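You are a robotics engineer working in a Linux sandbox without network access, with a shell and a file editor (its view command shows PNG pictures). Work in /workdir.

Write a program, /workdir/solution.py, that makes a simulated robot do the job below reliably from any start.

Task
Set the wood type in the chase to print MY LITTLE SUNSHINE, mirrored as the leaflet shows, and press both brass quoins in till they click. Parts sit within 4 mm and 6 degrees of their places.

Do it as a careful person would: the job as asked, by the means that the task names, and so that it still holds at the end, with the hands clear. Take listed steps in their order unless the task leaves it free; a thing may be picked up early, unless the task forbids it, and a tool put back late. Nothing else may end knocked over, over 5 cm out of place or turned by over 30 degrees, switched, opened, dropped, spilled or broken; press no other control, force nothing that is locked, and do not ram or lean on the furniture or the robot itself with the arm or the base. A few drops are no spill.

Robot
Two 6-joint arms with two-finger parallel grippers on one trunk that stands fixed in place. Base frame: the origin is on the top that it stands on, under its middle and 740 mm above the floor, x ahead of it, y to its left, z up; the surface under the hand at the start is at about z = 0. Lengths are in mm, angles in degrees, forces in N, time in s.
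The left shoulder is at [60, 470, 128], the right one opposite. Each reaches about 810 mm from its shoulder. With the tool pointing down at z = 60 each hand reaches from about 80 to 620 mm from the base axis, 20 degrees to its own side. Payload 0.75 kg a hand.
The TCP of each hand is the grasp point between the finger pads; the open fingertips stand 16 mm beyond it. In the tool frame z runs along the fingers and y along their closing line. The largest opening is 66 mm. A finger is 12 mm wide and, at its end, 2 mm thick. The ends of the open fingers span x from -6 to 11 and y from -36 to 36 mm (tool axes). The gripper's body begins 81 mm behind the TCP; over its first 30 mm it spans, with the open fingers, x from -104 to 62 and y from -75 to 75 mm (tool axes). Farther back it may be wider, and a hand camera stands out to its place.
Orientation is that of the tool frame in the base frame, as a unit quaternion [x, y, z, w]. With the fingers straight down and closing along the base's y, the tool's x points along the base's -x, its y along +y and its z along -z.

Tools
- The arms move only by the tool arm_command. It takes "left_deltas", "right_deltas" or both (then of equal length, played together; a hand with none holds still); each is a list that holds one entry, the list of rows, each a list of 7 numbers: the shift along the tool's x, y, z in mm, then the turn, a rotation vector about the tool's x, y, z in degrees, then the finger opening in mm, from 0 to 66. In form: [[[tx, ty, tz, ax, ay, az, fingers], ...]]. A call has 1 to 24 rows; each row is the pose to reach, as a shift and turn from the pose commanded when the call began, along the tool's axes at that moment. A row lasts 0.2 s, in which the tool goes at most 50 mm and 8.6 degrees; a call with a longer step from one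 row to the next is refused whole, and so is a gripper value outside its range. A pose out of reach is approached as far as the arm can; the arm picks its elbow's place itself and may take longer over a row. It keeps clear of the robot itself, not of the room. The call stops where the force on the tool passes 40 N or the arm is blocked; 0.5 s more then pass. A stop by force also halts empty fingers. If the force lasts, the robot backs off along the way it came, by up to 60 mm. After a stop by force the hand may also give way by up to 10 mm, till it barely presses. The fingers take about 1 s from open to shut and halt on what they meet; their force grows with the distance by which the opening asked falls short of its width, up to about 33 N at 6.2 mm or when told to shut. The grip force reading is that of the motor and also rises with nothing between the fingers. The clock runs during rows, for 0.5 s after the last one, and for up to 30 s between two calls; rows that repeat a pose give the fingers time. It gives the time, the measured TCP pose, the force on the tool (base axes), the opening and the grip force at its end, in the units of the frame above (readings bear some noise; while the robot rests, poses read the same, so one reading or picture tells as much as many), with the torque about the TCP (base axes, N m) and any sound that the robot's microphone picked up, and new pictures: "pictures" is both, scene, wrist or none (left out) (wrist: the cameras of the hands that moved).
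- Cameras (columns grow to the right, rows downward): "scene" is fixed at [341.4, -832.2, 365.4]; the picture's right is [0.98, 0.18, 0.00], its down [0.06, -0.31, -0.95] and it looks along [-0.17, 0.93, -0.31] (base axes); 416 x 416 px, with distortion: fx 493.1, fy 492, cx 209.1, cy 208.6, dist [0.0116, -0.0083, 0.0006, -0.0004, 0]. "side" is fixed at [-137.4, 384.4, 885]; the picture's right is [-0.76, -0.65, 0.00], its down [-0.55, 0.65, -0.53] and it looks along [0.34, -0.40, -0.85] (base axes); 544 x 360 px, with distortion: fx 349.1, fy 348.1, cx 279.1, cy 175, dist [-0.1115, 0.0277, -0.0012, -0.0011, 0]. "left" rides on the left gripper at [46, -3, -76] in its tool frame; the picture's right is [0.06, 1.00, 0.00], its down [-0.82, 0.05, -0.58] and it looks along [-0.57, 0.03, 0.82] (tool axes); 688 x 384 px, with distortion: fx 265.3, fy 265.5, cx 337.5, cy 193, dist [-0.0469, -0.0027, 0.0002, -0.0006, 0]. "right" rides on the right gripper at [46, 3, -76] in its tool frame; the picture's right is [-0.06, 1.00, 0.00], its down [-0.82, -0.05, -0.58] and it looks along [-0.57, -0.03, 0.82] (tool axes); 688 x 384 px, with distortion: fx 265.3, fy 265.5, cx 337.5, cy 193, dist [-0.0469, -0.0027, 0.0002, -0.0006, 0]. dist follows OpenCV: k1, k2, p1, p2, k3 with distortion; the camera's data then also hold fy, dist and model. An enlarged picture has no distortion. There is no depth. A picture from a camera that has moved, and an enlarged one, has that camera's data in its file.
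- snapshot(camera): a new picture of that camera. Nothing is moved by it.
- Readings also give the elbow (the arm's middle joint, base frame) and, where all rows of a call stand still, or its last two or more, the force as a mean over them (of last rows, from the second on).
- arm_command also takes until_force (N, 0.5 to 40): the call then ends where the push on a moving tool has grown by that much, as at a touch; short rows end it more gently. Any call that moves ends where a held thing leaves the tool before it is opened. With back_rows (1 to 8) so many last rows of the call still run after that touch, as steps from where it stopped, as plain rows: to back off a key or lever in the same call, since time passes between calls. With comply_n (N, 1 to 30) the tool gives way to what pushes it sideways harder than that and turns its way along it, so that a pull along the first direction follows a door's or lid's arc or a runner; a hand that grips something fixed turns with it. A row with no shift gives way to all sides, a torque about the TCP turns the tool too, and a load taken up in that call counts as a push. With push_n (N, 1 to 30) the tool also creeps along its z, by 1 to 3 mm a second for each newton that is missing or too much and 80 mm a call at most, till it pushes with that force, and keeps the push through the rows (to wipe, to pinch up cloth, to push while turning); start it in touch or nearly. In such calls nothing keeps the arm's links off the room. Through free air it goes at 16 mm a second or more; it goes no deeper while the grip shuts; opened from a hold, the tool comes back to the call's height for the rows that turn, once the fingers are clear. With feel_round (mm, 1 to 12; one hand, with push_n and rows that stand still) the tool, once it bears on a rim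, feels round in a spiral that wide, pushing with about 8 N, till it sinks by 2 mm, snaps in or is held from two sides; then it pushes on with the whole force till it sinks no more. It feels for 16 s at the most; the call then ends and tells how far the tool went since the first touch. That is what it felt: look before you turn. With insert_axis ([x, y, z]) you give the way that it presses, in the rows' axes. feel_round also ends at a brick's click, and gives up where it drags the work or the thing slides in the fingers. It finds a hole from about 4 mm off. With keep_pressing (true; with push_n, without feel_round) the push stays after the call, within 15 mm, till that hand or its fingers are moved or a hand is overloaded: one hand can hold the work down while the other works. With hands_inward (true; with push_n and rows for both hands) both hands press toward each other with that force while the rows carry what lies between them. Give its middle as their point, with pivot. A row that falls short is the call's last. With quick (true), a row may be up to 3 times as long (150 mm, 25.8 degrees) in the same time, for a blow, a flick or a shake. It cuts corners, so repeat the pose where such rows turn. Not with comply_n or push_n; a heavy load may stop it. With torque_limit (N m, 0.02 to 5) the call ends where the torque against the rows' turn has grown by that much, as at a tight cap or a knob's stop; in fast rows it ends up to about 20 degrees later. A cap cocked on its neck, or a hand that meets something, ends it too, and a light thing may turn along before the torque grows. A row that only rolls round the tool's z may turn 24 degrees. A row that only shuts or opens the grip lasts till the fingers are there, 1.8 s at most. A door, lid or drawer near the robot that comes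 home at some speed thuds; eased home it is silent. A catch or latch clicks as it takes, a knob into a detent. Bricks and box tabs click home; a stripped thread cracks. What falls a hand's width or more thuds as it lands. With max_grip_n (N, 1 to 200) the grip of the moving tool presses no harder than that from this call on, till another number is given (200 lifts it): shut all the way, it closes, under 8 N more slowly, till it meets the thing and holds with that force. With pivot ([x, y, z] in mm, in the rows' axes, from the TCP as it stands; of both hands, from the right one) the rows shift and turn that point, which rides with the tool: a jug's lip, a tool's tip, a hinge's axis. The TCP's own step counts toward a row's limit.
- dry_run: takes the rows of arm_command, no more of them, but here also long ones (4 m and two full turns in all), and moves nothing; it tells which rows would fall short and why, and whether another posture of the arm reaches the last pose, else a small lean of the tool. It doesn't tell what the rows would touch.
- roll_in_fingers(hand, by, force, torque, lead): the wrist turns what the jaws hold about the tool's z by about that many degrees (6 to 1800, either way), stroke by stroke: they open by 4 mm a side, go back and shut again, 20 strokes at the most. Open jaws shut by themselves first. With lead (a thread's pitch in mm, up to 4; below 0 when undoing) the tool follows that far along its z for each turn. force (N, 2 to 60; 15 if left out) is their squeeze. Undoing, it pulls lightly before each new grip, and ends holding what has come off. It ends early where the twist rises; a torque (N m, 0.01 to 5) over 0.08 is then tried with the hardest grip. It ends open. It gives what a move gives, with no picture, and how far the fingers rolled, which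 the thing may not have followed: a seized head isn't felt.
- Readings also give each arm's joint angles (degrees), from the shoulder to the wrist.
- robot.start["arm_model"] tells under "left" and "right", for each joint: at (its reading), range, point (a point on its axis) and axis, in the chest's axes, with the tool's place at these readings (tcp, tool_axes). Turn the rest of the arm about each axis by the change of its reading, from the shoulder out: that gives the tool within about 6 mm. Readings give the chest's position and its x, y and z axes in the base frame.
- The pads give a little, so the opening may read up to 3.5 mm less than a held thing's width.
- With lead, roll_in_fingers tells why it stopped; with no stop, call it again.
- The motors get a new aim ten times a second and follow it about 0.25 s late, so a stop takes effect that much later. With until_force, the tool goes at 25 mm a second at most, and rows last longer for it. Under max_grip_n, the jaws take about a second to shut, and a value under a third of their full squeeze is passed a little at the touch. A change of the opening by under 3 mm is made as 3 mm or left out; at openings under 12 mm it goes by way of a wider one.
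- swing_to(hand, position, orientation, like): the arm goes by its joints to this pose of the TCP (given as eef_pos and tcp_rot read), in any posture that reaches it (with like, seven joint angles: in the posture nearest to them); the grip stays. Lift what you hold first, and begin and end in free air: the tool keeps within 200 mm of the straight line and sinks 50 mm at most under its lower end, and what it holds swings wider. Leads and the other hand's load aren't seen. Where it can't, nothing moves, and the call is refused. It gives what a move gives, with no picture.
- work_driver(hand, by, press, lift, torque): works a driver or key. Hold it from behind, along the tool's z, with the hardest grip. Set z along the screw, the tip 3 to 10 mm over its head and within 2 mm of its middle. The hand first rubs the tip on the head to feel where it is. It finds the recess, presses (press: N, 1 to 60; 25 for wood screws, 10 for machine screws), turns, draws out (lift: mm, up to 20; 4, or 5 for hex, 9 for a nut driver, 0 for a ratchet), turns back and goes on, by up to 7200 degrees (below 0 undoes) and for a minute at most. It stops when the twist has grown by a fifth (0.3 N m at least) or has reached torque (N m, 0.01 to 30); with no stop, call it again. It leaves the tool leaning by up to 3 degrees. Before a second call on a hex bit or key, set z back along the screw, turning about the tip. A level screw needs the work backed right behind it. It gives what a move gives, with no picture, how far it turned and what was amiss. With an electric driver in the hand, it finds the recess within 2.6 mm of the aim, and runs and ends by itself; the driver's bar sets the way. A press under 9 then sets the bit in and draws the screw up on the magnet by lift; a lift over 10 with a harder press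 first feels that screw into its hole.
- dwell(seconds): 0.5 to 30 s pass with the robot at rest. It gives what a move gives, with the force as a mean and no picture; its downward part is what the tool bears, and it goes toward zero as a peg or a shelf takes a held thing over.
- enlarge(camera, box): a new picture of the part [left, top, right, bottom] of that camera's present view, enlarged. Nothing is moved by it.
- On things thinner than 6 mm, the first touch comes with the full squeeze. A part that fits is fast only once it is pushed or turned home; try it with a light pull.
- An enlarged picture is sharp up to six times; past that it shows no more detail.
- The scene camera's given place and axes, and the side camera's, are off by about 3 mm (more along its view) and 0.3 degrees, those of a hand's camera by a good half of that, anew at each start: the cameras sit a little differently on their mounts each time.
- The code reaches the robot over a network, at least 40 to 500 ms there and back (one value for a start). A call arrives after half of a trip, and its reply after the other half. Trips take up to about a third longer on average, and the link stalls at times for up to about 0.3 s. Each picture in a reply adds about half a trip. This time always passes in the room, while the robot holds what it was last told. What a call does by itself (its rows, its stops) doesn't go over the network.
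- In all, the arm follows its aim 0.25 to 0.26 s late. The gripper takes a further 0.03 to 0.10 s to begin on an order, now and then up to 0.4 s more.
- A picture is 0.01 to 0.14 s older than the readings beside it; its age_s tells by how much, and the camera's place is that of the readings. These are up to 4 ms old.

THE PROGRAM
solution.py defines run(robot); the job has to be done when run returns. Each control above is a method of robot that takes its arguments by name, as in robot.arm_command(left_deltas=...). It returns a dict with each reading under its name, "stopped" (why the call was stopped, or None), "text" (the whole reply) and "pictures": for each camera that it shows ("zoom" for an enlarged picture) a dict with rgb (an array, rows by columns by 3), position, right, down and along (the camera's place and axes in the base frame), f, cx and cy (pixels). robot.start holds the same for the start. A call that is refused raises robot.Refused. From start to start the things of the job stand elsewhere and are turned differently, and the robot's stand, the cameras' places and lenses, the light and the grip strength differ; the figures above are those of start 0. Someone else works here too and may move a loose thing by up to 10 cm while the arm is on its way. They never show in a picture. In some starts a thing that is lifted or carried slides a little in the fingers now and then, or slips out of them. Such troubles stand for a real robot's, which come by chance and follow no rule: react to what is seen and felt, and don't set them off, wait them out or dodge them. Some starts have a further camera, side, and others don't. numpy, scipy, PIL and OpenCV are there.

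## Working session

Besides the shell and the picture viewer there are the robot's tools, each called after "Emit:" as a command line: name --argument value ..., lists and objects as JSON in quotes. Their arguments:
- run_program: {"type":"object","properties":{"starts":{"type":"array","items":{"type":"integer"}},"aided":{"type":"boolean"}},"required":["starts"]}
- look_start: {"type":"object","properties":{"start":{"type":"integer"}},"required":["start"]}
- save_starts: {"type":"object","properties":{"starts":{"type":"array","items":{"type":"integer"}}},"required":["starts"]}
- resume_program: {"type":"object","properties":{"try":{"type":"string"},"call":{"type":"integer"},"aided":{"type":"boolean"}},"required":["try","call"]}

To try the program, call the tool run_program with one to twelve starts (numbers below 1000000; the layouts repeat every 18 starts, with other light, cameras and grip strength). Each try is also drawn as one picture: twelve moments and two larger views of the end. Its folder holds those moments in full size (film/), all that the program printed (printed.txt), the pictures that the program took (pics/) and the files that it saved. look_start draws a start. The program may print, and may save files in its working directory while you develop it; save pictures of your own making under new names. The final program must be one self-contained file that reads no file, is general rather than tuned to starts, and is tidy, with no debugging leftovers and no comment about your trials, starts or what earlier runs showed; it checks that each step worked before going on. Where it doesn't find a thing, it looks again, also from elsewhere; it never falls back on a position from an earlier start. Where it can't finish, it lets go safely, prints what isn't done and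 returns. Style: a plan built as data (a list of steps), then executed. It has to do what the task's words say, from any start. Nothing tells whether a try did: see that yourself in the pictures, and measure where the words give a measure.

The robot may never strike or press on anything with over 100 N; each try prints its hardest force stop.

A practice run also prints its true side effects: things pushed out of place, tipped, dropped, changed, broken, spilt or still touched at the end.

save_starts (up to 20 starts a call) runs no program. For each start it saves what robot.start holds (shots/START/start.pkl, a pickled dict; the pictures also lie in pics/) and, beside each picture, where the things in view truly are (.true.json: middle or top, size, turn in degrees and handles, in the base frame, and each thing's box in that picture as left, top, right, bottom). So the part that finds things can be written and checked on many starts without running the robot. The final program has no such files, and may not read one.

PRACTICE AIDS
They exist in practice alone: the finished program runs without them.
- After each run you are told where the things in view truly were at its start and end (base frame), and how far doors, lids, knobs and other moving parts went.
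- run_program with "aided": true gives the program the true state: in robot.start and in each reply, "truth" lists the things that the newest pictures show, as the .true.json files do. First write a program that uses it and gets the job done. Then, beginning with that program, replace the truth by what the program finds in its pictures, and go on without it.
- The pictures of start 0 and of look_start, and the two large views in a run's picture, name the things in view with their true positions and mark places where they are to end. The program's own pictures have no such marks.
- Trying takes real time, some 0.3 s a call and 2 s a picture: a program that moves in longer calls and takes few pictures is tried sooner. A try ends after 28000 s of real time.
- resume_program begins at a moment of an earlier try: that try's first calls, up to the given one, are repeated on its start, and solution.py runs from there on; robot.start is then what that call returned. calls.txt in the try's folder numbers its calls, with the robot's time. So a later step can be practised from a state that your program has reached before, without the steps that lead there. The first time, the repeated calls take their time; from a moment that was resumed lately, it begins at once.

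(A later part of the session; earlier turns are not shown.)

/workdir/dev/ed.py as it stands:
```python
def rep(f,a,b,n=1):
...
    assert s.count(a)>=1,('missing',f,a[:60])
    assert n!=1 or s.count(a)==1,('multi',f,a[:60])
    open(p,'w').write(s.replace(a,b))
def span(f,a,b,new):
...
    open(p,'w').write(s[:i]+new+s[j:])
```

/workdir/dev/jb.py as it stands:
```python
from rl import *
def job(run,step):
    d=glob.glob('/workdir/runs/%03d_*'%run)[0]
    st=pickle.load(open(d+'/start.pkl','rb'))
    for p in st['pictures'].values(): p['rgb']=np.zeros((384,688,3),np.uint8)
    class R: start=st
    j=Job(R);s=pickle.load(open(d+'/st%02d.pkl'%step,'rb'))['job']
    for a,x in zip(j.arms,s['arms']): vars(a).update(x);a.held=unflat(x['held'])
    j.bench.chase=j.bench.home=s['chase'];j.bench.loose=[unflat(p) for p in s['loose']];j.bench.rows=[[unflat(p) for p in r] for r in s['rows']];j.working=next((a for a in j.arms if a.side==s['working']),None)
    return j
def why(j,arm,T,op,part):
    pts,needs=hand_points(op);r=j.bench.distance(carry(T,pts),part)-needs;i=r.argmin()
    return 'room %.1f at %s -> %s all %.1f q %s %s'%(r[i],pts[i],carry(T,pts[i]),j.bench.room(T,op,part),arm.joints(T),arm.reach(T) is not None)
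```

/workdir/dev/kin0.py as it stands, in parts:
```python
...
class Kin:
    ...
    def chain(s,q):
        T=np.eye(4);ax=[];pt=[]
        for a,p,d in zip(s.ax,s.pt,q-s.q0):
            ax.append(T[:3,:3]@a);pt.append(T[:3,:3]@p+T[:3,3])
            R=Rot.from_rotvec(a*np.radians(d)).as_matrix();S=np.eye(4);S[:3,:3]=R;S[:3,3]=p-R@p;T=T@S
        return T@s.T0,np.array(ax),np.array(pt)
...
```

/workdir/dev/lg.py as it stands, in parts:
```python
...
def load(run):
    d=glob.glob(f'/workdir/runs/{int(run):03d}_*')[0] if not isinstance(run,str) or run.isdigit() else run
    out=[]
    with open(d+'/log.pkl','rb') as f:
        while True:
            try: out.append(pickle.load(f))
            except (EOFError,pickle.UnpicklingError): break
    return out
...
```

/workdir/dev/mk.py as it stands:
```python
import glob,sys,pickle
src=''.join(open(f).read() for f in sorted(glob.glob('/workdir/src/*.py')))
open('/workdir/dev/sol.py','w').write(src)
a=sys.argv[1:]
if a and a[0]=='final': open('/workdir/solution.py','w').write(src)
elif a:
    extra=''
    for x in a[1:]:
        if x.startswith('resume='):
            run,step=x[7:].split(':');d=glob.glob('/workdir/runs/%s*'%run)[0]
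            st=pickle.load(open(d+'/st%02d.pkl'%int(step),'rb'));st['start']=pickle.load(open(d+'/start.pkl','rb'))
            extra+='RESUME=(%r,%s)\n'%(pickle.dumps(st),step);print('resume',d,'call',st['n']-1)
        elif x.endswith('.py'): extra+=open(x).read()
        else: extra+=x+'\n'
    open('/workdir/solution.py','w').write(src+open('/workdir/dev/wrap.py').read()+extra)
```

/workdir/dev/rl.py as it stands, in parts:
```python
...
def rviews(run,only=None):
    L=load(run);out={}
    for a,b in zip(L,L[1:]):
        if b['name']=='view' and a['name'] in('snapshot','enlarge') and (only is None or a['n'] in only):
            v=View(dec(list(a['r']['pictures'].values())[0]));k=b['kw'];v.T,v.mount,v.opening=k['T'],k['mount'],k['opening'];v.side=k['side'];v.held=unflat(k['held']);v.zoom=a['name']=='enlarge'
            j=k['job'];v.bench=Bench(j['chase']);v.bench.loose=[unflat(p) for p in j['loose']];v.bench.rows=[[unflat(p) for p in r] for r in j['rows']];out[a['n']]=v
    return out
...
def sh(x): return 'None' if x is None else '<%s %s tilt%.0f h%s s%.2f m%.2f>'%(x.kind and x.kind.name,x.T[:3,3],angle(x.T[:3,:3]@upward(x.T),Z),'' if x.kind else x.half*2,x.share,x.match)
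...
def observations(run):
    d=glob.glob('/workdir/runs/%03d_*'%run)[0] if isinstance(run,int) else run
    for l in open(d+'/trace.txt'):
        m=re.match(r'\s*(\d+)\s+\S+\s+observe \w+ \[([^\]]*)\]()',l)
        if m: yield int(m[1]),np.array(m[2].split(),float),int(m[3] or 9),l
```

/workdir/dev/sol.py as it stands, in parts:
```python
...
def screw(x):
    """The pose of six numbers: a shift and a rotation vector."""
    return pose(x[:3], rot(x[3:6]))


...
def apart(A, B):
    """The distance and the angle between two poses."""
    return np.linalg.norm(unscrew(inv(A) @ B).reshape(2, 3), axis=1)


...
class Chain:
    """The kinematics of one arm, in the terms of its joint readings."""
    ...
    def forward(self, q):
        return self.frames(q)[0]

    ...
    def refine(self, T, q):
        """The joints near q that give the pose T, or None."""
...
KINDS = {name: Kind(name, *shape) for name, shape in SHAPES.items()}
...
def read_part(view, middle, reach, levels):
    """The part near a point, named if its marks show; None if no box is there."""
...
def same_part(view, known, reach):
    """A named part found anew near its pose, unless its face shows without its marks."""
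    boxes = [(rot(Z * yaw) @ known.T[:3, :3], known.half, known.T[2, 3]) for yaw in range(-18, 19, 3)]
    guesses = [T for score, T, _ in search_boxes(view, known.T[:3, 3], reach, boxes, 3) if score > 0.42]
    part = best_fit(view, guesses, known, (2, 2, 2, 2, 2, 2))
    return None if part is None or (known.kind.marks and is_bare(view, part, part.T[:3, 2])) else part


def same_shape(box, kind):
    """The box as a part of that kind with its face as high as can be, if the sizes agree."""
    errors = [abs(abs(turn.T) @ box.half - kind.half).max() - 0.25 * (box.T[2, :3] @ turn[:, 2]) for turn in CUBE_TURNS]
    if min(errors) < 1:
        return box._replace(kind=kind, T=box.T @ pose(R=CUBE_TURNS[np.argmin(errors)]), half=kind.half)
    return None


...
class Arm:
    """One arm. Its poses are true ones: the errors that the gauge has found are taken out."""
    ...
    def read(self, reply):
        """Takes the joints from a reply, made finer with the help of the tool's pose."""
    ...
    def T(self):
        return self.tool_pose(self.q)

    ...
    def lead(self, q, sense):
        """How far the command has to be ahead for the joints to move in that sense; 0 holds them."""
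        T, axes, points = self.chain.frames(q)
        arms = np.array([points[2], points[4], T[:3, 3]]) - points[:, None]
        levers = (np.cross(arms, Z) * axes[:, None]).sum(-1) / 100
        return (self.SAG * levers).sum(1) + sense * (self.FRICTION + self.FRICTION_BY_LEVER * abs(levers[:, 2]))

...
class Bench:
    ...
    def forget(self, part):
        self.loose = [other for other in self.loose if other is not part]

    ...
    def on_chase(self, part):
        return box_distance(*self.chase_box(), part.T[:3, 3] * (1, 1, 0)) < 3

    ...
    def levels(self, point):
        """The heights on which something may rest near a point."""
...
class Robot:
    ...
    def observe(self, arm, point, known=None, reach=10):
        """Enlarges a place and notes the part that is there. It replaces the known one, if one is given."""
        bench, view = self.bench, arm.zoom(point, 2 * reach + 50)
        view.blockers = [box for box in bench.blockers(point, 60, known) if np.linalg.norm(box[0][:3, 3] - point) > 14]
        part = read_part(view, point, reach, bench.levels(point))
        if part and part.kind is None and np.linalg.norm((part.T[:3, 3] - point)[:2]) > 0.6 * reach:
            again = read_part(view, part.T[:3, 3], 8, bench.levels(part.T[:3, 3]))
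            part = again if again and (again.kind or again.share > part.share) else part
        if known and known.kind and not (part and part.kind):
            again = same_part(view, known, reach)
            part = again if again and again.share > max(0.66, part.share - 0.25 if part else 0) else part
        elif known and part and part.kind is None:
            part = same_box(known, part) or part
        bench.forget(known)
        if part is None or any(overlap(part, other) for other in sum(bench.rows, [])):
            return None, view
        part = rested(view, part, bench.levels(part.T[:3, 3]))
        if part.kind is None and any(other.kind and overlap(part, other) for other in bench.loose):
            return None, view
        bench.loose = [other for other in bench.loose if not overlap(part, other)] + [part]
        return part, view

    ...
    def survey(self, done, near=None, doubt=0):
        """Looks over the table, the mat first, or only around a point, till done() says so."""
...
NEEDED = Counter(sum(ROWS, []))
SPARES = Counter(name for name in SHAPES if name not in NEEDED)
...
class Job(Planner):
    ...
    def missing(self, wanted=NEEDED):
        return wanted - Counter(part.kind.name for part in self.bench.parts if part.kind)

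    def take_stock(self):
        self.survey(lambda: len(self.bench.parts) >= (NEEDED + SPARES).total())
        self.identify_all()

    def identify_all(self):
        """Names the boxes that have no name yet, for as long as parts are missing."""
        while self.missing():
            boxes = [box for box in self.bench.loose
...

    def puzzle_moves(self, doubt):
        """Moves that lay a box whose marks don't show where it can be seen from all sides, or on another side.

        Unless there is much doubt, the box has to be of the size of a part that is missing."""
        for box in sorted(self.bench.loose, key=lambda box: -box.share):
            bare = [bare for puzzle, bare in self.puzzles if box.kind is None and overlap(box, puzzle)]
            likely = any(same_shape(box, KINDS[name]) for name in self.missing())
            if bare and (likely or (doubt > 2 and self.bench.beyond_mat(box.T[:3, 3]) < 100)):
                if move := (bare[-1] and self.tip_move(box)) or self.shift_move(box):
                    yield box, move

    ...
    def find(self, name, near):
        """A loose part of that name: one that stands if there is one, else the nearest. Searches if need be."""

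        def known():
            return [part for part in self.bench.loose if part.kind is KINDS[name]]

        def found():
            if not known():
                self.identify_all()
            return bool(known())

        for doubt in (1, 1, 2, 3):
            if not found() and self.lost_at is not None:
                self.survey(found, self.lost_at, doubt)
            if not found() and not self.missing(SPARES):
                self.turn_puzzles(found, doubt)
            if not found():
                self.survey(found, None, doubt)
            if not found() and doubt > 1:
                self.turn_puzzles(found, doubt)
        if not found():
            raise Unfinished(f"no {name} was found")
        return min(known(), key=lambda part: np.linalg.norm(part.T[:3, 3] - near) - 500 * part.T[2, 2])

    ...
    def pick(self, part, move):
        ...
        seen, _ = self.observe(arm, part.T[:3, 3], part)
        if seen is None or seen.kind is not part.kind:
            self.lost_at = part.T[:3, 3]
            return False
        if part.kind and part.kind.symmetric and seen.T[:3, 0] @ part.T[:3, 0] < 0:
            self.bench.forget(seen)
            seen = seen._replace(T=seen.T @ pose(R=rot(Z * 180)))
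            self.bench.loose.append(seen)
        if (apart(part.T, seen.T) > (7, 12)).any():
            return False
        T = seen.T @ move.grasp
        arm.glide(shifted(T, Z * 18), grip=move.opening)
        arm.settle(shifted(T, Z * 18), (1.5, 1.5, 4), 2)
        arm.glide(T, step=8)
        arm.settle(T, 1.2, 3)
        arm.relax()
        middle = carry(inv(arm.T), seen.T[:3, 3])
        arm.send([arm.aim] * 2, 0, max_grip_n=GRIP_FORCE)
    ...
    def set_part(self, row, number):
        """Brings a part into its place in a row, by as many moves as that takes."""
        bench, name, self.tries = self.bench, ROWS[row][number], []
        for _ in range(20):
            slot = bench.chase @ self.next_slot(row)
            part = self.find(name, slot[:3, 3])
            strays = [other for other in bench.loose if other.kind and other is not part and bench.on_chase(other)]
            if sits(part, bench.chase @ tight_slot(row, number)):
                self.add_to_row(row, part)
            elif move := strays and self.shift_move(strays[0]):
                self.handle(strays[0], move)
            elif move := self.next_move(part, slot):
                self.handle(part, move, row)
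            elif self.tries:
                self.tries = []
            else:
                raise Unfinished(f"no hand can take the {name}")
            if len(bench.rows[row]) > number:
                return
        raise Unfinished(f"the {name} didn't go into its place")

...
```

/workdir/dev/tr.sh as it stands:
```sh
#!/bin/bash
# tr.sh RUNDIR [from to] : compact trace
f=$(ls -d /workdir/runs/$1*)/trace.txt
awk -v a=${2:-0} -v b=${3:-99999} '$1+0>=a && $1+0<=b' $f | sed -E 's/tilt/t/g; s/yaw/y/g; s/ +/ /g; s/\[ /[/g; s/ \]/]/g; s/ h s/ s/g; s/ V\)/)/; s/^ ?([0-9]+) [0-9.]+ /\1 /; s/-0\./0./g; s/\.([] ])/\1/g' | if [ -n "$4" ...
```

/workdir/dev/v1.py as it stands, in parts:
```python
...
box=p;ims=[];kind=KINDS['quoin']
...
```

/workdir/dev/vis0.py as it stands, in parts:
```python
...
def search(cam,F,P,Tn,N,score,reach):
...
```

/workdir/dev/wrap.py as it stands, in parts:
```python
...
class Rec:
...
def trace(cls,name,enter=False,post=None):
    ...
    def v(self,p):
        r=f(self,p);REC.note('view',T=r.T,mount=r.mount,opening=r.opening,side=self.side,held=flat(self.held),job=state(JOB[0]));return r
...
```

```bash
cd /workdir/dev; cat > e5.py <<'E'
from ed import *
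rep('g_look','''        if known and known.kind and not (part and part.kind):
            again = same_part(view, known, reach)
            part = again if again and again.share > max(0.66, part.share - 0.25 if part else 0) else part
        elif''','''        if known and known.kind and not (part and part.kind is known.kind):
            again = same_part(view, known, reach)
            part = again if again and stands_up_to(again, part) else part
        elif''')
rep('d_parts','''def same_shape(box, kind):''','''def stands_up_to(known, new):
    """Whether a known part explains a picture about as well as a new reading. Seen aslant, letters look alike."""
    if new is None:
        return known.share > 0.66
    return known.share > max(0.66, new.share - 0.25) and (new.kind is None or known.match > new.match - 0.04)


def same_shape(box, kind):''')
rep('i_job','''    def puzzle_moves(self, doubt):''','''    def rename_surplus(self, kind):
        """If more parts bear a name than there are such, takes one of them for the kind that is missing."""
        surplus = Counter(part.kind.name for part in self.bench.parts if part.kind) - NEEDED - SPARES
        suspects = [part for part in self.bench.loose if part.kind and surplus[part.kind.name]
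                    and part.kind.relief == kind.relief > 0 and abs(part.half - kind.half).max() < 1.6]
        if suspects:
            part = min(suspects, key=lambda part: (part.T[2, 2] > 0.5) + self.random.random())
            self.bench.forget(part)
            self.bench.loose.append(part._replace(kind=kind, half=kind.half))

    def puzzle_moves(self, doubt):''')
rep('i_job','for box in sorted(self.bench.loose, key=lambda box: -box.share):','for box in sorted(self.bench.loose, key=lambda box: self.bench.on_chase(box) - box.share):')
rep('i_job','''                self.identify_all()
            return bool(known())
''','''                self.identify_all()
            if not known():
                self.rename_surplus(KINDS[name])
            return bool(known())
''')
rep('i_job','''        for doubt in (1, 1, 2, 3):
            if not found() and self.lost_at is not None:
                self.survey(found, self.lost_at, doubt)''','''        for doubt in (0, 1, 2, 2, 3):
            if not found() and self.lost_at is not None:
                self.survey(found, self.lost_at, max(doubt, 1))''')
rep('i_job','''            if len(bench.rows[row]) > number:
                return''','''            if len(bench.rows[row]) > number:
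                self.lost_at = None
                return''')
rep('i_job','''        if (apart(part.T, seen.T) > (7, 12)).any():
            return False''','''        if (apart(part.T, seen.T) > (7, 12)).any() or abs(seen.half - part.half).max() > 0.7:
            return False''')
E
python e5.py; python mk.py; sed -n '/^def same_part/,/^def stands/p' sol.py
cat > m5.py <<'E'
from rl import *
for run,n,prev in (('025_start66',178,'M'),('025_start63',1408,'N'),('025_start66',586,'R'),('025_start63',943,'N')):
    d=glob.glob('/workdir/runs/%s*'%run)[0];v=rviews(d,{n})[n];p={n:p for n,p,r,l in observations(d)}[n];b=v.bench
    known=min(b.loose,key=lambda q:np.linalg.norm(q.T[:3,3]-p));part=read_part(v,p,14,b.levels(p));again=same_part(v,known,14)
    print(n,'known',sh(known),'new',sh(part),'again',sh(again),again and stands_up_to(again,part))
E
python m5.py
```

```text
def same_part(view, known, reach):
    """A named part found anew near its pose, unless its face shows without its marks."""
    boxes = [(rot(Z * yaw) @ known.T[:3, :3], known.half, known.T[2, 3]) for yaw in range(-18, 19, 3)]
    guesses = [T for score, T, _ in search_boxes(view, known.T[:3, 3], reach, boxes, 3) if score > 0.42]
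    part = best_fit(view, guesses, known, (2, 2, 2, 2, 2, 2))
    return None if part is None or (known.kind.marks and is_bare(view, part, part.T[:3, 2])) else part


def stands_up_to(known, new):
178 known <M [ 304.8 -266.6   17.8] tilt0 h s0.94 m0.00> new <R [ 308.3 -269.1   18. ] tilt1 h s0.89 m0.97> again <M [ 306.7 -268.1   17.4] tilt1 h s0.84 m0.98> True
1408 known <N [ 251.3 -186.8   17.7] tilt0 h s0.89 m0.00> new <M [ 252.3 -187.    16.5] tilt0 h s0.97 m0.94> again <N [ 251.3 -186.4   16.7] tilt1 h s0.87 m0.98> True
586 known <R [ 308.1 -268.9   17.8] tilt0 h s0.89 m0.97> new <M [ 304.8 -267.3   19.5] tilt1 h s0.88 m0.98> again <R [ 303.8 -267.3   18.8] tilt3 h s0.62 m0.50> False
943 known <N [143.6 259.2   8.5] tilt0 h s0.92 m0.92> new <H [143.3 259.2   9.1] tilt0 h s0.85 m0.91> again <N [143.3 258.9   9.4] tilt0 h s0.77 m0.88> True
```

```bash
cd /workdir; W=160 dev/tr.sh 025_start54 768 850 1 | grep -v -e "(None)" -e "scan " -e TEXT | cut -c1-135 | head -75
```

```text
768 glide T[364.9 75.5 35] -> None off[-1.5 0.6 -2.6] F[1 -1.9 4.7] w34.6 
771 settle T[364.9 75.5 35] 1.2 3 -> False off[2.1 -2.8 3.5] 
774 glide T[364.9 75.5 43] T[364.9 75.5 80.3] -> None off[0.1 0.5 1.4] F[0.3 1.2 -8.6] w21.1 
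774 pick -> True 
774 insert <left ax[0 1 0] z[0 0 -1] o34 siteNone> 1
777 held <quoin [2.9 1 24.2] t178 y90 s0.78 m0.85> rot[-1.5 1.3 0.2] 
778 see_chase left True -> T[194.7 -4.6 18.8] d[0.4 0.2 0.8 0.2 0.1 0.1] 
779 STOP stopped in row 4 (left hand): the held thing left the tool; the commanded pose is now the measured one
779 clear_hand
779 recover
780 glide T[173.2 50.3 117.1] -> None off[0.7 0.9 0.8] F[0.3 0.9 -8.2] w0.0 
781 survey f [171.1 52.9 0] 1
784 obs left (<None [173.2 81 16.2] t6 y-180 h[23.1 22.9 7.4] s0.83 m0.00>) cpu3.1
784 identify <None [173.2 81 16.2] t6 y-180 h[23.1 22.9 7.4] s0.83 m0.00>
786 identify -> (None False) cpu1.3
789 obs left (<None [218.8 84 24] t0 y180 h[21.6 22 12] s0.89 m0.00>) cpu2.8
790 obs left (<None [173.5 84 28.5] t0 y90 h[20.7 22.5 21.1] s0.94 m0.00>) 
792 obs left (<quoin [175.8 57 27.5] t0 y-178 s0.77 m0.96>) 
792 next <quoin -> <left ax[0 -1 0] z[0 0 -1] o34 siteNone> 
792 pick <quoin [175.8 57 27.5] t0 y-178 s0.77 m0.96> <left ax[0 -1 0] z[0 0 -1] o34 siteNone>
794 obs left (<quoin [175.2 57.7 27.9] t0 y-178 s0.81 m0.97>) 
795 glide T[175.4 54.2 64.4] -> None off[-1.8 1.2 -2.4] F[1.4 -1.9 5.5] w34.4 
796 settle T[175.4 54.2 64.4] (1.5 1.5 4) 2 -> True off[0.3 0.1 0.1] 
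797 glide T[175.4 54.2 46.4] -> None off[0.1 1.7 -2] F[0.4 -2.8 6.2] w34.4 
800 settle T[175.4 54.2 46.4] 1.2 3 -> False off[0.3 -2.5 4] 
803 STOP stopped in row 4 (left hand): the held thing left the tool; the commanded pose is now the measured one
803 clear_hand
803 recover
804 glide T[175.8 53.6 127.6] -> None off[0.6 0.3 0.6] F[0.6 0.5 -7.1] w0.0 
805 identify <None [218.8 84 24] t0 y180 h[21.6 22 12] s0.89 m0.00>
807 identify -> (None False) cpu1.1
807 identify <None [173.5 84 28.5] t0 y90 h[20.7 22.5 21.1] s0.94 m0.00>
809 identify -> (None False) cpu1.1
809 survey f [175.7 56.5 0] 1
812 obs left (<None [220.2 82.5 16.3] t15 y88 h[22.7 22.3 12] s0.85 m0.00>) 
813 obs left (<None [171.9 83.1 15.4] t0 y179 h[23.3 23 10.2] s0.91 m0.00>) 
814 obs left (<None [179.1 57.2 20.3] t0 y-174 h[12.2 22.3 20.4] s0.87 m0.00>) 
815 identify <None [171.9 83.1 15.4] t0 y179 h[23.3 23 10.2] s0.91 m0.00>
817 identify -> (None False) cpu1.3
817 identify <None [220.2 82.5 16.3] t15 y88 h[22.7 22.3 12] s0.85 m0.00>
819 identify -> (None False) 
819 identify <None [179.1 57.2 20.3] t0 y-174 h[12.2 22.3 20.4] s0.87 m0.00>
821 obs left (<None [180.6 58.6 28] t0 y-175 h[16 22 19.8] s0.82 m0.00>) cpu2.1
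823 obs left (<None [178.5 57.5 28.1] t0 y-175 h[15.7 22 19.7] s0.87 m0.00>) 
826 obs left (<quoin [177.9 59.9 28.2] t0 y-174 s0.83 m0.97>) cpu1.6
826 identify -> (<quoin [177.9 59.9 28.2] t0 y-174 s0.83 m0.97> False) cpu4.8
826 next <quoin -> <left ax[0 -1 0] z[0 0 -1] o34 siteNone> 
826 pick <quoin [177.9 59.9 28.2] t0 y-174 s0.83 m0.97> <left ax[0 -1 0] z[0 0 -1] o34 siteNone>
828 obs left (<quoin [178.8 59.2 28.1] t0 y6 s0.79 m0.97>) 
829 glide T[179.2 55.7 64.6] -> None off[0.1 1.8 -3.3] F[-3.2 7.3 0.7] w34.6 
830 settle T[179.2 55.7 64.6] (1.5 1.5 4) 2 -> True off[0.4 0.9 2] 
831 glide T[179.2 55.7 46.6] -> None off[0.1 1.8 -2] F[2.1 -2.9 5.7] w34.6 
834 settle T[179.2 55.7 46.6] 1.2 3 -> False off[0.1 -2.5 1.8] 
837 glide T[179.2 55.7 54.6] T[179.2 55.7 79.1] -> None off[0.6 0.2 0.9] F[0.5 0.2 -8.6] w21.1 
837 pick -> True 
837 insert <left ax[0 -1 0] z[0 0 -1] o34 siteNone> 1
840 held <quoin [7.2 0.8 20] t178 y-90 s0.95 m0.94> rot[1.5 1.1 0.2] 
841 see_chase left True -> T[194.6 -5.4 18.5] d[0.3 -1 0.5 0 0.1 0.1] 
842 glide T[172.8 59.1 68.2] -> None off[0.3 0.9 0.2] F[-5.9 13.4 -1.7] w21.1 
842 settle T[172.8 59.1 68.2] (2 1.5 3) 3 -> True off[0.3 0.9 0.2] 
843 glide T[172.8 59.1 53.2] -> None off[0.8 1.9 -2.4] F[-1.9 0.7 3.7] w21.1 
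844 glide T[172.8 53 53.2] -> None off[0.5 0.4 0.7] F[-3.6 13.9 -1.8] w21.1 
847 settle T[172.8 55.9 53.2] (1.2 0.7 2.5) 4 -> True off[0.4 0.6 0.2] 
848 glide T[172.8 55.9 45.2] T[178.3 55.9 44.2] T[174.8 55.9 39] T[172.2 55.9 38.5] -> None off[0.3 0.8 1.6] F[3.4 -8.8 -1.8] w21.1 
848 let_go left 33.99992292899299
```

```bash
cd /workdir; W=160 dev/tr.sh 025_start66 1112 1125 1 | grep -v -e "(None)" -e "scan " -e TEXT | cut -c1-135 ; echo; W=160 dev/tr.sh 025_start66 1180 1195 1 | grep -v -e "(None)" -e "scan " -e TEXT | cut -c1-135
```

```text
1113 obs left (<quoin [427.9 95.2 16.5] t0 y-60 s0.87 m0.96>) 
1114 glide T[430.1 96.4 53] -> None off[-1.1 1.6 -3.5] F[2.8 -4.3 5.1] w34.4 
1115 settle T[430.1 96.4 53] (1.5 1.5 4) 2 -> True off[0 0.7 -2.7] 
1116 glide T[430.1 96.4 35] -> None off[-1.7 1.4 -3.4] F[3.3 -1.9 5.7] w34.4 
1118 settle T[430.1 96.4 35] 1.2 3 -> True off[0.4 0.5 0.2] 
1121 STOP stopped in row 4 (left hand): the held thing left the tool; the commanded pose is now the measured one
1121 clear_hand
1121 recover
1122 glide T[430.4 95.8 125.7] -> None off[0.4 0.6 0.5] F[-1.4 0.5 -8.5] w0.0 
1123 next <quoin -> <right ax[0 -1 0] z[0.8 0 0.7] o34 site[366.1 -26.9 17]> 
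1123 pick <quoin [366.3 -112.6 15.4] t90 y125 s0.91 m0.96> <right ax[0 -1 0] z[0.8 0 0.7] o34 site[366.1 -26.9 17]>

1181 obs right (<quoin [408.2 82.7 14.8] t90 y-58 s1.00 m0.97>) 
1182 glide T[399.6 77.3 46.5] -> None off[2.9 2 -5.9] F[-3.3 -5.2 3.3] w36.0 
1184 settle T[399.6 77.3 46.5] (1.5 1.5 4) 2 -> False off[0.4 0.9 0.7] 
1185 glide T[399.6 77.3 28.5] -> None off[0.7 0.7 -5.7] F[-1.6 -3.6 7.2] w33.2 
1188 settle T[399.6 77.3 28.5] 1.2 3 -> False off[1.7 0.9 -5.3] 
1191 STOP stopped in row 5 (right hand): the held thing left the tool; the commanded pose is now the measured one
1191 clear_hand
1191 recover
1192 glide T[404.6 77.6 115.2] -> None off[-1.4 0.2 0] F[-1.1 -1 -8.4] w0.0 
1193 identify <None [301.2 -98.4 31.1] t26 y-91 h[12.4 22.9 21.2] s0.86 m0.00>
1195 identify -> (None False) 
1195 survey f [413.2 83 0] 1
```

```bash
cd /workdir/dev; cat > m6.py <<'E'
from jb import *
import re,sys
for d in sorted(glob.glob('/workdir/runs/02[345]_*')):
    E=[];n=0
    for l in open(d+'/trace.txt'):
        m=re.search(r'settle T\[[^\]]*\] 1.2 3 -> (\w+) off\[([^\]]*)\]',l)
        if m: E.append(np.array(m[2].split(),float))
    E=np.array(E);print(d[-11:],len(E),'z>2:',(E[:,2]>2).sum(),'z<-2:',(E[:,2]<-2).sum(),'max z %.1f %.1f'%(E[:,2].min(),E[:,2].max()),'xy>2:',(abs(E[:,:2]).max(1)>2).sum())
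# joint-level look
def dump(run,side,a,b):
    d=glob.glob('/workdir/runs/%s*'%run)[0];st=pickle.load(open(d+'/start.pkl','rb'))
    for p in st['pictures'].values(): p['rgb']=np.zeros((384,688,3),np.uint8)
    class R: start=st
    arm=Arm(R,side);aim=None
    for e in load(d):
        if e['name']=='swing_to' and e['kw']['hand']==side: aim=np.array(e['kw']['like'])[Chain.JOINTS];arm.read(e['r'])
        if e['name']=='arm_command' and side+'_deltas' in e['kw']:
            T=arm.chain.forward(aim)@screw(np.array(e['kw'][side+'_deltas'][0][-1][:6]));aim=arm.chain.refine(T,aim);q0=arm.q;arm.read(e['r'])
            if a<=e['n']<=b:
                np.set_printoptions(precision=2);print(e['n'],'moved',arm.q-q0,'felt-sag',aim-arm.q-arm.lead(arm.q,0))
            if e['n']==b: print('fric',arm.lead(arm.q,1)-arm.lead(arm.q,0),'q',arm.q)
dump('025_start54','left',766,772);dump('025_start54','left',795,801);dump('025_start66','right',1182,1189)
E
python m6.py
```

```text
023_start37 28 z>2: 1 z<-2: 0 max z -1.7 3.2 xy>2: 0
023_start41 26 z>2: 1 z<-2: 1 max z -5.8 4.7 xy>2: 0
023_start49 34 z>2: 1 z<-2: 2 max z -2.4 4.1 xy>2: 0
023_start53 42 z>2: 0 z<-2: 0 max z -1.5 1.6 xy>2: 1
024_start42 24 z>2: 2 z<-2: 2 max z -4.3 3.9 xy>2: 2
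024_start46 28 z>2: 1 z<-2: 1 max z -4.0 7.1 xy>2: 0
024_start51 25 z>2: 1 z<-2: 1 max z -2.1 3.3 xy>2: 1
024_start53 28 z>2: 0 z<-2: 0 max z -1.1 1.2 xy>2: 0
025_start54 30 z>2: 5 z<-2: 0 max z -1.8 6.2 xy>2: 5
025_start56 30 z>2: 4 z<-2: 2 max z -4.0 6.4 xy>2: 3
025_start62 28 z>2: 3 z<-2: 1 max z -2.2 2.4 xy>2: 1
025_start63 36 z>2: 2 z<-2: 0 max z -0.9 2.6 xy>2: 0
025_start65 29 z>2: 3 z<-2: 0 max z -1.4 5.1 xy>2: 1
025_start66 31 z>2: 2 z<-2: 3 max z -5.3 4.4 xy>2: 0
766 moved [-0.55  2.87  4.35  0.23 -6.5   2.31] felt-sag [-0.    1.12  0.1   0.04 -0.11  0.31]
767 moved [ 0.18 -0.34 -0.44 -0.22  0.08  0.3 ] felt-sag [ 0.12 -1.12 -0.55  0.06  0.29  0.12]
768 moved [ 0.    1.61  1.63  0.3  -2.69 -0.61] felt-sag [ 0.04  1.1   0.35 -0.05 -0.2   0.21]
769 moved [-0.04 -0.24 -0.69 -0.03  0.64  0.3 ] felt-sag [ 0.01 -1.23 -0.05 -0.22 -0.36  0.31]
770 moved [ 0.03  0.34  0.58 -0.28 -0.44  0.4 ] felt-sag [-0.03  1.    0.47 -0.06 -0.4   0.03]
771 moved [-0.03 -0.28 -0.81  0.19 -0.02 -0.49] felt-sag [ 0.01 -1.3   0.19  0.07 -0.51  0.  ]
772 moved [ 0.01  0.01 -0.1   0.02  0.09  0.  ] felt-sag [-0.02 -0.03  0.14 -0.01 -0.12 -0.  ]
fric [0.15 1.3  0.55 0.1  0.24 0.2 ] q [51.1  34.02 75.9   0.51 70.48 83.41]
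795 moved [ 0.27  2.64  5.11 -0.11 -7.9   0.3 ] felt-sag [ 0.01  1.18  0.   -0.19  0.18 -0.05]
796 moved [-0.15  0.02 -0.56 -0.17  0.41 -0.49] felt-sag [-0.15  0.01 -0.52 -0.1   0.26  0.04]
797 moved [-0.    1.64  1.67 -0.01 -2.88  0.29] felt-sag [-0.14  1.02  0.33  0.13 -0.28  0.15]
798 moved [-0.04 -0.23 -0.48  0.28 -0.02 -0.  ] felt-sag [ 0.04 -1.06 -0.26 -0.09 -0.01 -0.05]
799 moved [ 0.03  0.36  0.69 -0.28  0.01  0.1 ] felt-sag [ 0.01  0.89  0.12 -0.   -0.02 -0.15]
800 moved [-0.02 -0.47 -0.94  0.29  0.26 -0.2 ] felt-sag [ 0.03 -0.95 -0.01 -0.1  -0.28 -0.15]
801 moved [ 0.02  0.   -0.05 -0.08  0.03  0.  ] felt-sag [-0.02 -0.    0.05  0.08 -0.03 -0.  ]
fric [0.15 1.16 0.54 0.1  0.24 0.2 ] q [ 73.32  21.    95.54   0.51  64.03 -12.59]
1182 moved [-1.68  7.07 -6.19  0.5  -2.39 -2.  ] felt-sag [ 0.08  0.39  0.64 -0.84 -0.27  0.7 ]
1183 moved [ 0.01 -0.94  0.62 -0.71  0.23  0.39] felt-sag [ 0.37 -1.85  1.26 -0.74 -0.26  0.71]
1184 moved [ 0.11 -0.26  0.61  0.5  -0.2   0.8 ] felt-sag [ 0.48 -1.86  1.24 -0.54 -0.3   0.38]
1185 moved [-0.03  2.36  0.19 -2.99 -1.33  2.8 ] felt-sag [ 0.3   0.96  0.96 -0.85 -0.26  0.8 ]
1186 moved [ 0.21 -0.1   0.   -0.9   0.32  0.71] felt-sag [ 0.23 -2.1   1.29 -0.54 -0.34  0.66]
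1187 moved [-0.33 -0.79  0.44  1.09 -0.02 -1.11] felt-sag [ 0.12 -1.83  1.12 -0.83 -0.56  0.8 ]
1188 moved [ 0.08  1.09 -0.67 -0.8  -0.6   1.2 ] felt-sag [ 0.34  0.77 -0.04 -0.24 -0.27  0.  ]
1189 moved [-0.15  0.03 -0.06  0.01  0.02 -0.1 ] felt-sag [ 0.15 -0.04  0.08 -0.04 -0.03  0.14]
fric [0.15 1.59 0.61 0.1  0.24 0.2 ] q [ 64.75  44.35  74.86 -56.09  27.73  78.8 ]
```

```bash
cd /workdir; wc -l src/*; cat src/e_arm.py
```

```text
    48 src/0_head.py
   156 src/a_geometry.py
   144 src/b_view.py
   146 src/c_chase.py
   336 src/d_parts.py
   216 src/e_arm.py
   153 src/f_bench.py
   291 src/g_look.py
   147 src/h_job.py
   462 src/i_job.py
  2099 total


# ======================================================================================
# Arms: soft joints are commanded ahead of their goal, by their sag and their friction
# ======================================================================================

WIDE_OPEN = 66.0
JOINT_STEP = 8.2                        # in longer rows the joints fall behind
FINGERTIP = np.array([3.0, 0, 16])      # the middle between the fingers' ends, in the tool frame


class Stopped(Exception):
    """A move ended early."""


class Arm:
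    """One arm. Its poses are true ones: the errors that the gauge has found are taken out."""

    # Degrees of sag per 100 mm of lever of the elbow, the wrist and the tool; degrees of friction.
    SAG = np.array([[0, 0, 0], [0.11, 0.14, 0.1], [0, 0.06, 0.06], [0, 0, 0.28], [0, 0, 0.08], [0, 0, 0]])
    FRICTION, FRICTION_BY_LEVER = np.array([0.15, 0.3, 0.38, 0.1, 0.24, 0.2]), np.array([0, 0.2, 0.06, 0, 0, 0])
    LOWEST, HIGHEST = np.array([-170, -98, 20, -80, 12, -168]), np.array([170, 66, 165, 80, 121, 168])

    def __init__(self, robot, side):
        self.robot, self.side = robot, side
        self.sign = 1 if side == "left" else -1
        self.chain = Chain(robot.start, side)
        self.errors, self.clicks = np.zeros(18), 0
        self.read(robot.start)
        self.lens = View(robot.start["pictures"][side])
        self.mount = inv(self.chain.forward(self.q)) @ self.lens.reported
        self.aim, self.sense, self.grip = self.q, np.zeros(6), WIDE_OPEN
        self.held = None            # the part in the fingers, with its pose in the tool frame

    def read(self, reply):
        """Takes the joints from a reply, made finer with the help of the tool's pose."""
        q = np.array(reply[f"{self.side}_joint angles"])[Chain.JOINTS]
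        T, J = self.chain.jacobian(q)
        turn = Rotation.from_quat(reply[f"{self.side}_tcp_rot"]).as_matrix() @ T[:3, :3].T
        error = np.r_[reply[f"{self.side}_eef_pos"] - T[:3, 3], rotvec(turn)]
        weighted = J.T / np.repeat([0.08, 0.15], 3) ** 2
        self.q = q + np.linalg.solve(weighted @ J + np.eye(6) / 0.04 ** 2, weighted @ error)
        self.opening = reply[f"{self.side}_grip_width"]
        self.clicks += any(sound in (reply.get("heard") or "") for sound in ("click", "snap"))

    def tool_pose(self, q):
        return screw(self.errors[12:]) @ self.chain.forward(q + self.errors[:6])

    @property
    def T(self):
        return self.tool_pose(self.q)

    def camera_pose(self, q, errors):
        return screw(errors[12:]) @ self.chain.forward(q + errors[:6]) @ self.mount @ screw(errors[6:12])

    def joints(self, T, near=None):
        """The joint readings that go with a pose, or None if it is out of reach."""
        T = inv(screw(self.errors[12:])) @ T
        q = self.chain.solve(T) if near is None else self.chain.refine(T, near + self.errors[:6])
        return None if q is None else q - self.errors[:6]

    def reach(self, T):
        """The same, but only well within the joints' ranges and with some leeway."""
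        q = self.joints(T)
        within = q is not None and (q > self.LOWEST).all() and (q < self.HIGHEST).all()
        return q if within and self.leeway(q) > 5 else None

    def leeway(self, q):
        """The room that the hand has to the arm's own column, or the elbow to a wall right beside it."""
        T, _, points = self.chain.frames(q)
        return min(np.linalg.norm((carry(T, -Z * 85) - points[0])[:2]) - 170, 540 - abs(points[2, 1]))

    def lead(self, q, sense):
        """How far the command has to be ahead for the joints to move in that sense; 0 holds them."""
        T, axes, points = self.chain.frames(q)
        arms = np.array([points[2], points[4], T[:3, 3]]) - points[:, None]
        levers = (np.cross(arms, Z) * axes[:, None]).sum(-1) / 100
        return (self.SAG * levers).sum(1) + sense * (self.FRICTION + self.FRICTION_BY_LEVER * abs(levers[:, 2]))

    def command(self, rows, **options):
        """Plays rows of shifts and turns."""
        deltas = {f"{self.side}_deltas": [[[*map(float, row), self.grip] for row in rows]]}
        reply = self.robot.arm_command(**deltas, **options)
        self.read(reply)
        if reply["stopped"] or "out of reach" in reply["text"]:
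            raise Stopped(reply["stopped"] or "the arm fell short")

    def send(self, aims, grip=None, **options):
        """Plays joint commands as rows, with more rows between those that lie far apart."""
        self.grip = self.grip if grip is None else float(np.clip(grip, 0, WIDE_OPEN))
        aims = list(aims)
        while aims:
            origin, rows = inv(self.chain.forward(self.aim)), [np.zeros(6)]
            while aims:
                row = unscrew(origin @ self.chain.forward(aims[0]))
                count = int(max(np.linalg.norm((row - rows[-1]).reshape(2, 3), axis=1) / (49, 8.5))) + 1
                if len(rows) > 1 and (len(rows) + count > 25 or np.linalg.norm(row[3:]) > 160):
                    break
                rows += list(np.linspace(rows[-1], row, count + 1)[1:])
                self.aim = aims.pop(0)
            self.command(rows[1:], **options)

    def follow(self, path, grip=None, rest=2):
        """Moves the joints through a list of places, a row each, then rests for some rows."""
        aims = []
        for last, q in itertools.pairwise([self.q, *path]):
            self.sense = np.clip(self.sense + (q - last) / 0.06, -1, 1)
            count = int(abs(q - last).max() / JOINT_STEP) + 1
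            aims += list(np.linspace(last, q, count + 1)[1:] + self.lead(q, self.sense))
        self.send(aims + aims[-1:] * rest, grip)

    def line(self, poses, step, start=None):
        """Joint places along straight lines through the poses, step mm apart."""
        path, q, last = [], self.q, self.T if start is None else start
        for T in poses:
            shift, turn = T[:3, 3] - last[:3, 3], rotvec(T[:3, :3] @ last[:3, :3].T)
            count = int(max(np.linalg.norm(shift) / step, np.linalg.norm(turn) / min(step, 7))) + 1
            for t in np.arange(1, count + 1) / count:
                q = self.joints(pose(last[:3, 3] + t * shift, rot(t * turn) @ last[:3, :3]), q)
                if q is None:
                    raise Stopped("out of reach")
                path.append(q)
            last = T
        return path

    def glide(self, *poses, step=20, grip=None, rest=2):
        self.follow(self.line(poses, step), grip, rest)

    def settle(self, T, tolerance, tries=5):
        """Corrects the joints till the fingertips lie within the tolerance (mm, base axes) of a pose."""
        goal = self.line([T], 50)[-1]
        for _ in range(tries):
            off = carry(self.T, FINGERTIP) - carry(T, FINGERTIP)
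            if (abs(off) < tolerance).all() and np.linalg.norm(rotvec(self.T[:3, :3] @ T[:3, :3].T)) < 0.8:
                return True
            need = goal - self.q
            sense = np.sign(need) * (abs(need) > 0.06)
            lead = self.lead(goal, sense)
            felt = np.clip(self.aim - self.q, lead - 0.6, lead + 0.6)
            lead, self.sense = np.where(sense * self.sense > 0.5, felt, lead), sense
            self.send([goal + lead] * 3)
        return False

    def relax(self, grip=None):
        """Stays where it is and stops pushing. Then the fingers go to grip."""
        self.sense = np.zeros(6)
        self.send([self.q + self.lead(self.q, 0)])
        if grip is not None:
            self.send([self.aim], grip)

    def swing(self, q):
        """Goes by the joints through free air. This also makes the commanded pose known."""
        self.aim, self.sense = q + self.lead(q, 0), np.zeros(6)
        T = self.chain.forward(self.aim)
        self.read(self.robot.swing_to(hand=self.side, position=T[:3, 3].tolist(),
                                      orientation=Rotation.from_matrix(T[:3, :3]).as_quat().tolist(),
                                      like=np.insert(self.aim, 2, 0).tolist()))

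    def press(self, force, point):
        """Pushes along the fingers with a force, and steers their ends back to a point: a push drives them outward."""
        inward = unit((self.chain.shoulder - point) * (1, 1, 0))
        shift = (np.clip(point - carry(self.T, FINGERTIP), -2, 2) * (1, 1, 0) + inward) @ self.T[:3, :3]
        self.command([np.r_[shift, 0, 0, 0] * min(1, number / 6) for number in range(1, 15)], push_n=force)

    def recover(self):
        """After a stop or a push the commanded pose is unknown: rises clear, and sets it anew."""
        self.aim, self.sense = self.q + self.lead(self.q, 0), np.zeros(6)
        for _ in range(4):
            if carry(self.T, FINGERTIP)[2] < 75:
                with contextlib.suppress(Stopped):
                    self.glide(shifted(self.T, Z * 45), step=10)
                self.aim = self.q + self.lead(self.q, 0)
        self.swing(self.q)

    def _view(self, picture):
        view = View(picture)
        q = self.chain.refine(view.reported @ inv(self.mount), self.q)
        view.joints = self.q if q is None else q
        view.mount, view.T = self.mount @ screw(self.errors[6:12]), self.camera_pose(view.joints, self.errors)
        view.opening = self.opening + (4 if self.held else 0)
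        return view

    def snapshot(self):
        return self._view(self.robot.snapshot(camera=self.side)["pictures"][self.side])

    def expect(self, T):
        """The view that the camera would have with the tool at T. It holds no picture of its own."""
        view = copy.copy(self.lens)
        view.mount, view.opening = self.mount @ screw(self.errors[6:12]), WIDE_OPEN
        view.T = T @ view.mount
        return view

    def zoom(self, point, span=70):
        """An enlarged picture of span mm around a point."""
        view = self.expect(self.T)
        half = min(max(32, view.scale(point) * span / 2), view.size[1] / 2 - 1)
        middle = np.clip(view.project(point), half, view.size - half - 1)
        box = [int(edge) for edge in np.r_[middle - half, middle + half]]
        return self._view(self.robot.enlarge(camera=self.side, box=box)["pictures"]["zoom"])


def hand_points(opening):
    """Points on the hand's surface (tool frame), each with the room that it needs."""
    points = []
    for z in (16, 12, 8, 3, -3, -10, -20, -35, -50):
        wide, thick = min(5.2 + 0.39 * (16 - z), 25), 2.5 + 0.3 * (16 - z)
        points += [(3 + x * wide, side * (opening / 2 + y), z, 0.5 + 0.06 * (16 - z))
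                   for x in (-1, 0, 1) for y in (0, thick) for side in (-1, 1)]
    points += [(x, y, -70, 6) for x in (-25, 0, 22) for y in range(-75, 76, 15)]
    points += [(x, y, -68, 6) for x in (40, 60) for y in (-12, 0, 12)]
    points += [(x, y, z, 6) for x, z in ((-50, -105), (-68, -100), (-86, -93), (-104, -85), (-116, -108), (-100, -135))
               for y in range(-26, 27, 13)]
    points += [(x, y, z, 12) for x in (-45, 45) for y, z in ((-75, -100), (75, -100), (-45, -160), (45, -160),
                                                           (-45, -235), (45, -235))]
    points = np.array(points, float)
    return points[:, :3], points[:, 3]
```

```bash
cd /workdir; cat dev/m6.py; cat dev/mk.py; cat dev/ed.py; ls runs | tail -20
```

```text
from jb import *
import re,sys
for d in sorted(glob.glob('/workdir/runs/02[345]_*')):
    E=[];n=0
    for l in open(d+'/trace.txt'):
        m=re.search(r'settle T\[[^\]]*\] 1.2 3 -> (\w+) off\[([^\]]*)\]',l)
        if m: E.append(np.array(m[2].split(),float))
    E=np.array(E);print(d[-11:],len(E),'z>2:',(E[:,2]>2).sum(),'z<-2:',(E[:,2]<-2).sum(),'max z %.1f %.1f'%(E[:,2].min(),E[:,2].max()),'xy>2:',(abs(E[:,:2]).max(1)>2).sum())
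# joint-level look
def dump(run,side,a,b):
    d=glob.glob('/workdir/runs/%s*'%run)[0];st=pickle.load(open(d+'/start.pkl','rb'))
    for p in st['pictures'].values(): p['rgb']=np.zeros((384,688,3),np.uint8)
    class R: start=st
    arm=Arm(R,side);aim=None
    for e in load(d):
        if e['name']=='swing_to' and e['kw']['hand']==side: aim=np.array(e['kw']['like'])[Chain.JOINTS];arm.read(e['r'])
        if e['name']=='arm_command' and side+'_deltas' in e['kw']:
            T=arm.chain.forward(aim)@screw(np.array(e['kw'][side+'_deltas'][0][-1][:6]));aim=arm.chain.refine(T,aim);q0=arm.q;arm.read(e['r'])
            if a<=e['n']<=b:
                np.set_printoptions(precision=2);print(e['n'],'moved',arm.q-q0,'felt-sag',aim-arm.q-arm.lead(arm.q,0))
            if e['n']==b: print('fric',arm.lead(arm.q,1)-arm.lead(arm.q,0),'q',arm.q)
dump('025_start54','left',766,772);dump('025_start54','left',795,801);dump('025_start66','right',1182,1189)
import glob,sys,pickle
src=''.join(open(f).read() for f in sorted(glob.glob('/workdir/src/*.py')))
open('/workdir/dev/sol.py','w').write(src)
a=sys.argv[1:]
if a and a[0]=='final': open('/workdir/solution.py','w').write(src)
elif a:
    extra=''
    for x in a[1:]:
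        if x.startswith('resume='):
            run,step=x[7:].split(':');d=glob.glob('/workdir/runs/%s*'%run)[0]
            st=pickle.load(open(d+'/st%02d.pkl'%int(step),'rb'));st['start']=pickle.load(open(d+'/start.pkl','rb'))
            extra+='RESUME=(%r,%s)\n'%(pickle.dumps(st),step);print('resume',d,'call',st['n']-1)
        elif x.endswith('.py'): extra+=open(x).read()
        else: extra+=x+'\n'
    open('/workdir/solution.py','w').write(src+open('/workdir/dev/wrap.py').read()+extra)
def rep(f,a,b,n=1):
    p='/workdir/src/'+f.replace('.py','')+'.py';s=open(p).read()
    assert s.count(a)>=1,('missing',f,a[:60])
    assert n!=1 or s.count(a)==1,('multi',f,a[:60])
    open(p,'w').write(s.replace(a,b))
def span(f,a,b,new):
    p='/workdir/src/'+f.replace('.py','')+'.py';s=open(p).read();assert s.count(a)==1,('count',s.count(a),a);i=s.index(a);j=s.index(b,i+1) if b else len(s)
    open(p,'w').write(s[:i]+new+s[j:])
017_start24
018_start24
019_start24
020_start24
021_start24
022_start35
023_start37
023_start41
023_start49
023_start53
024_start42
024_start46
024_start51
024_start53
025_start54
025_start56
025_start62
025_start63
025_start65
025_start66
```

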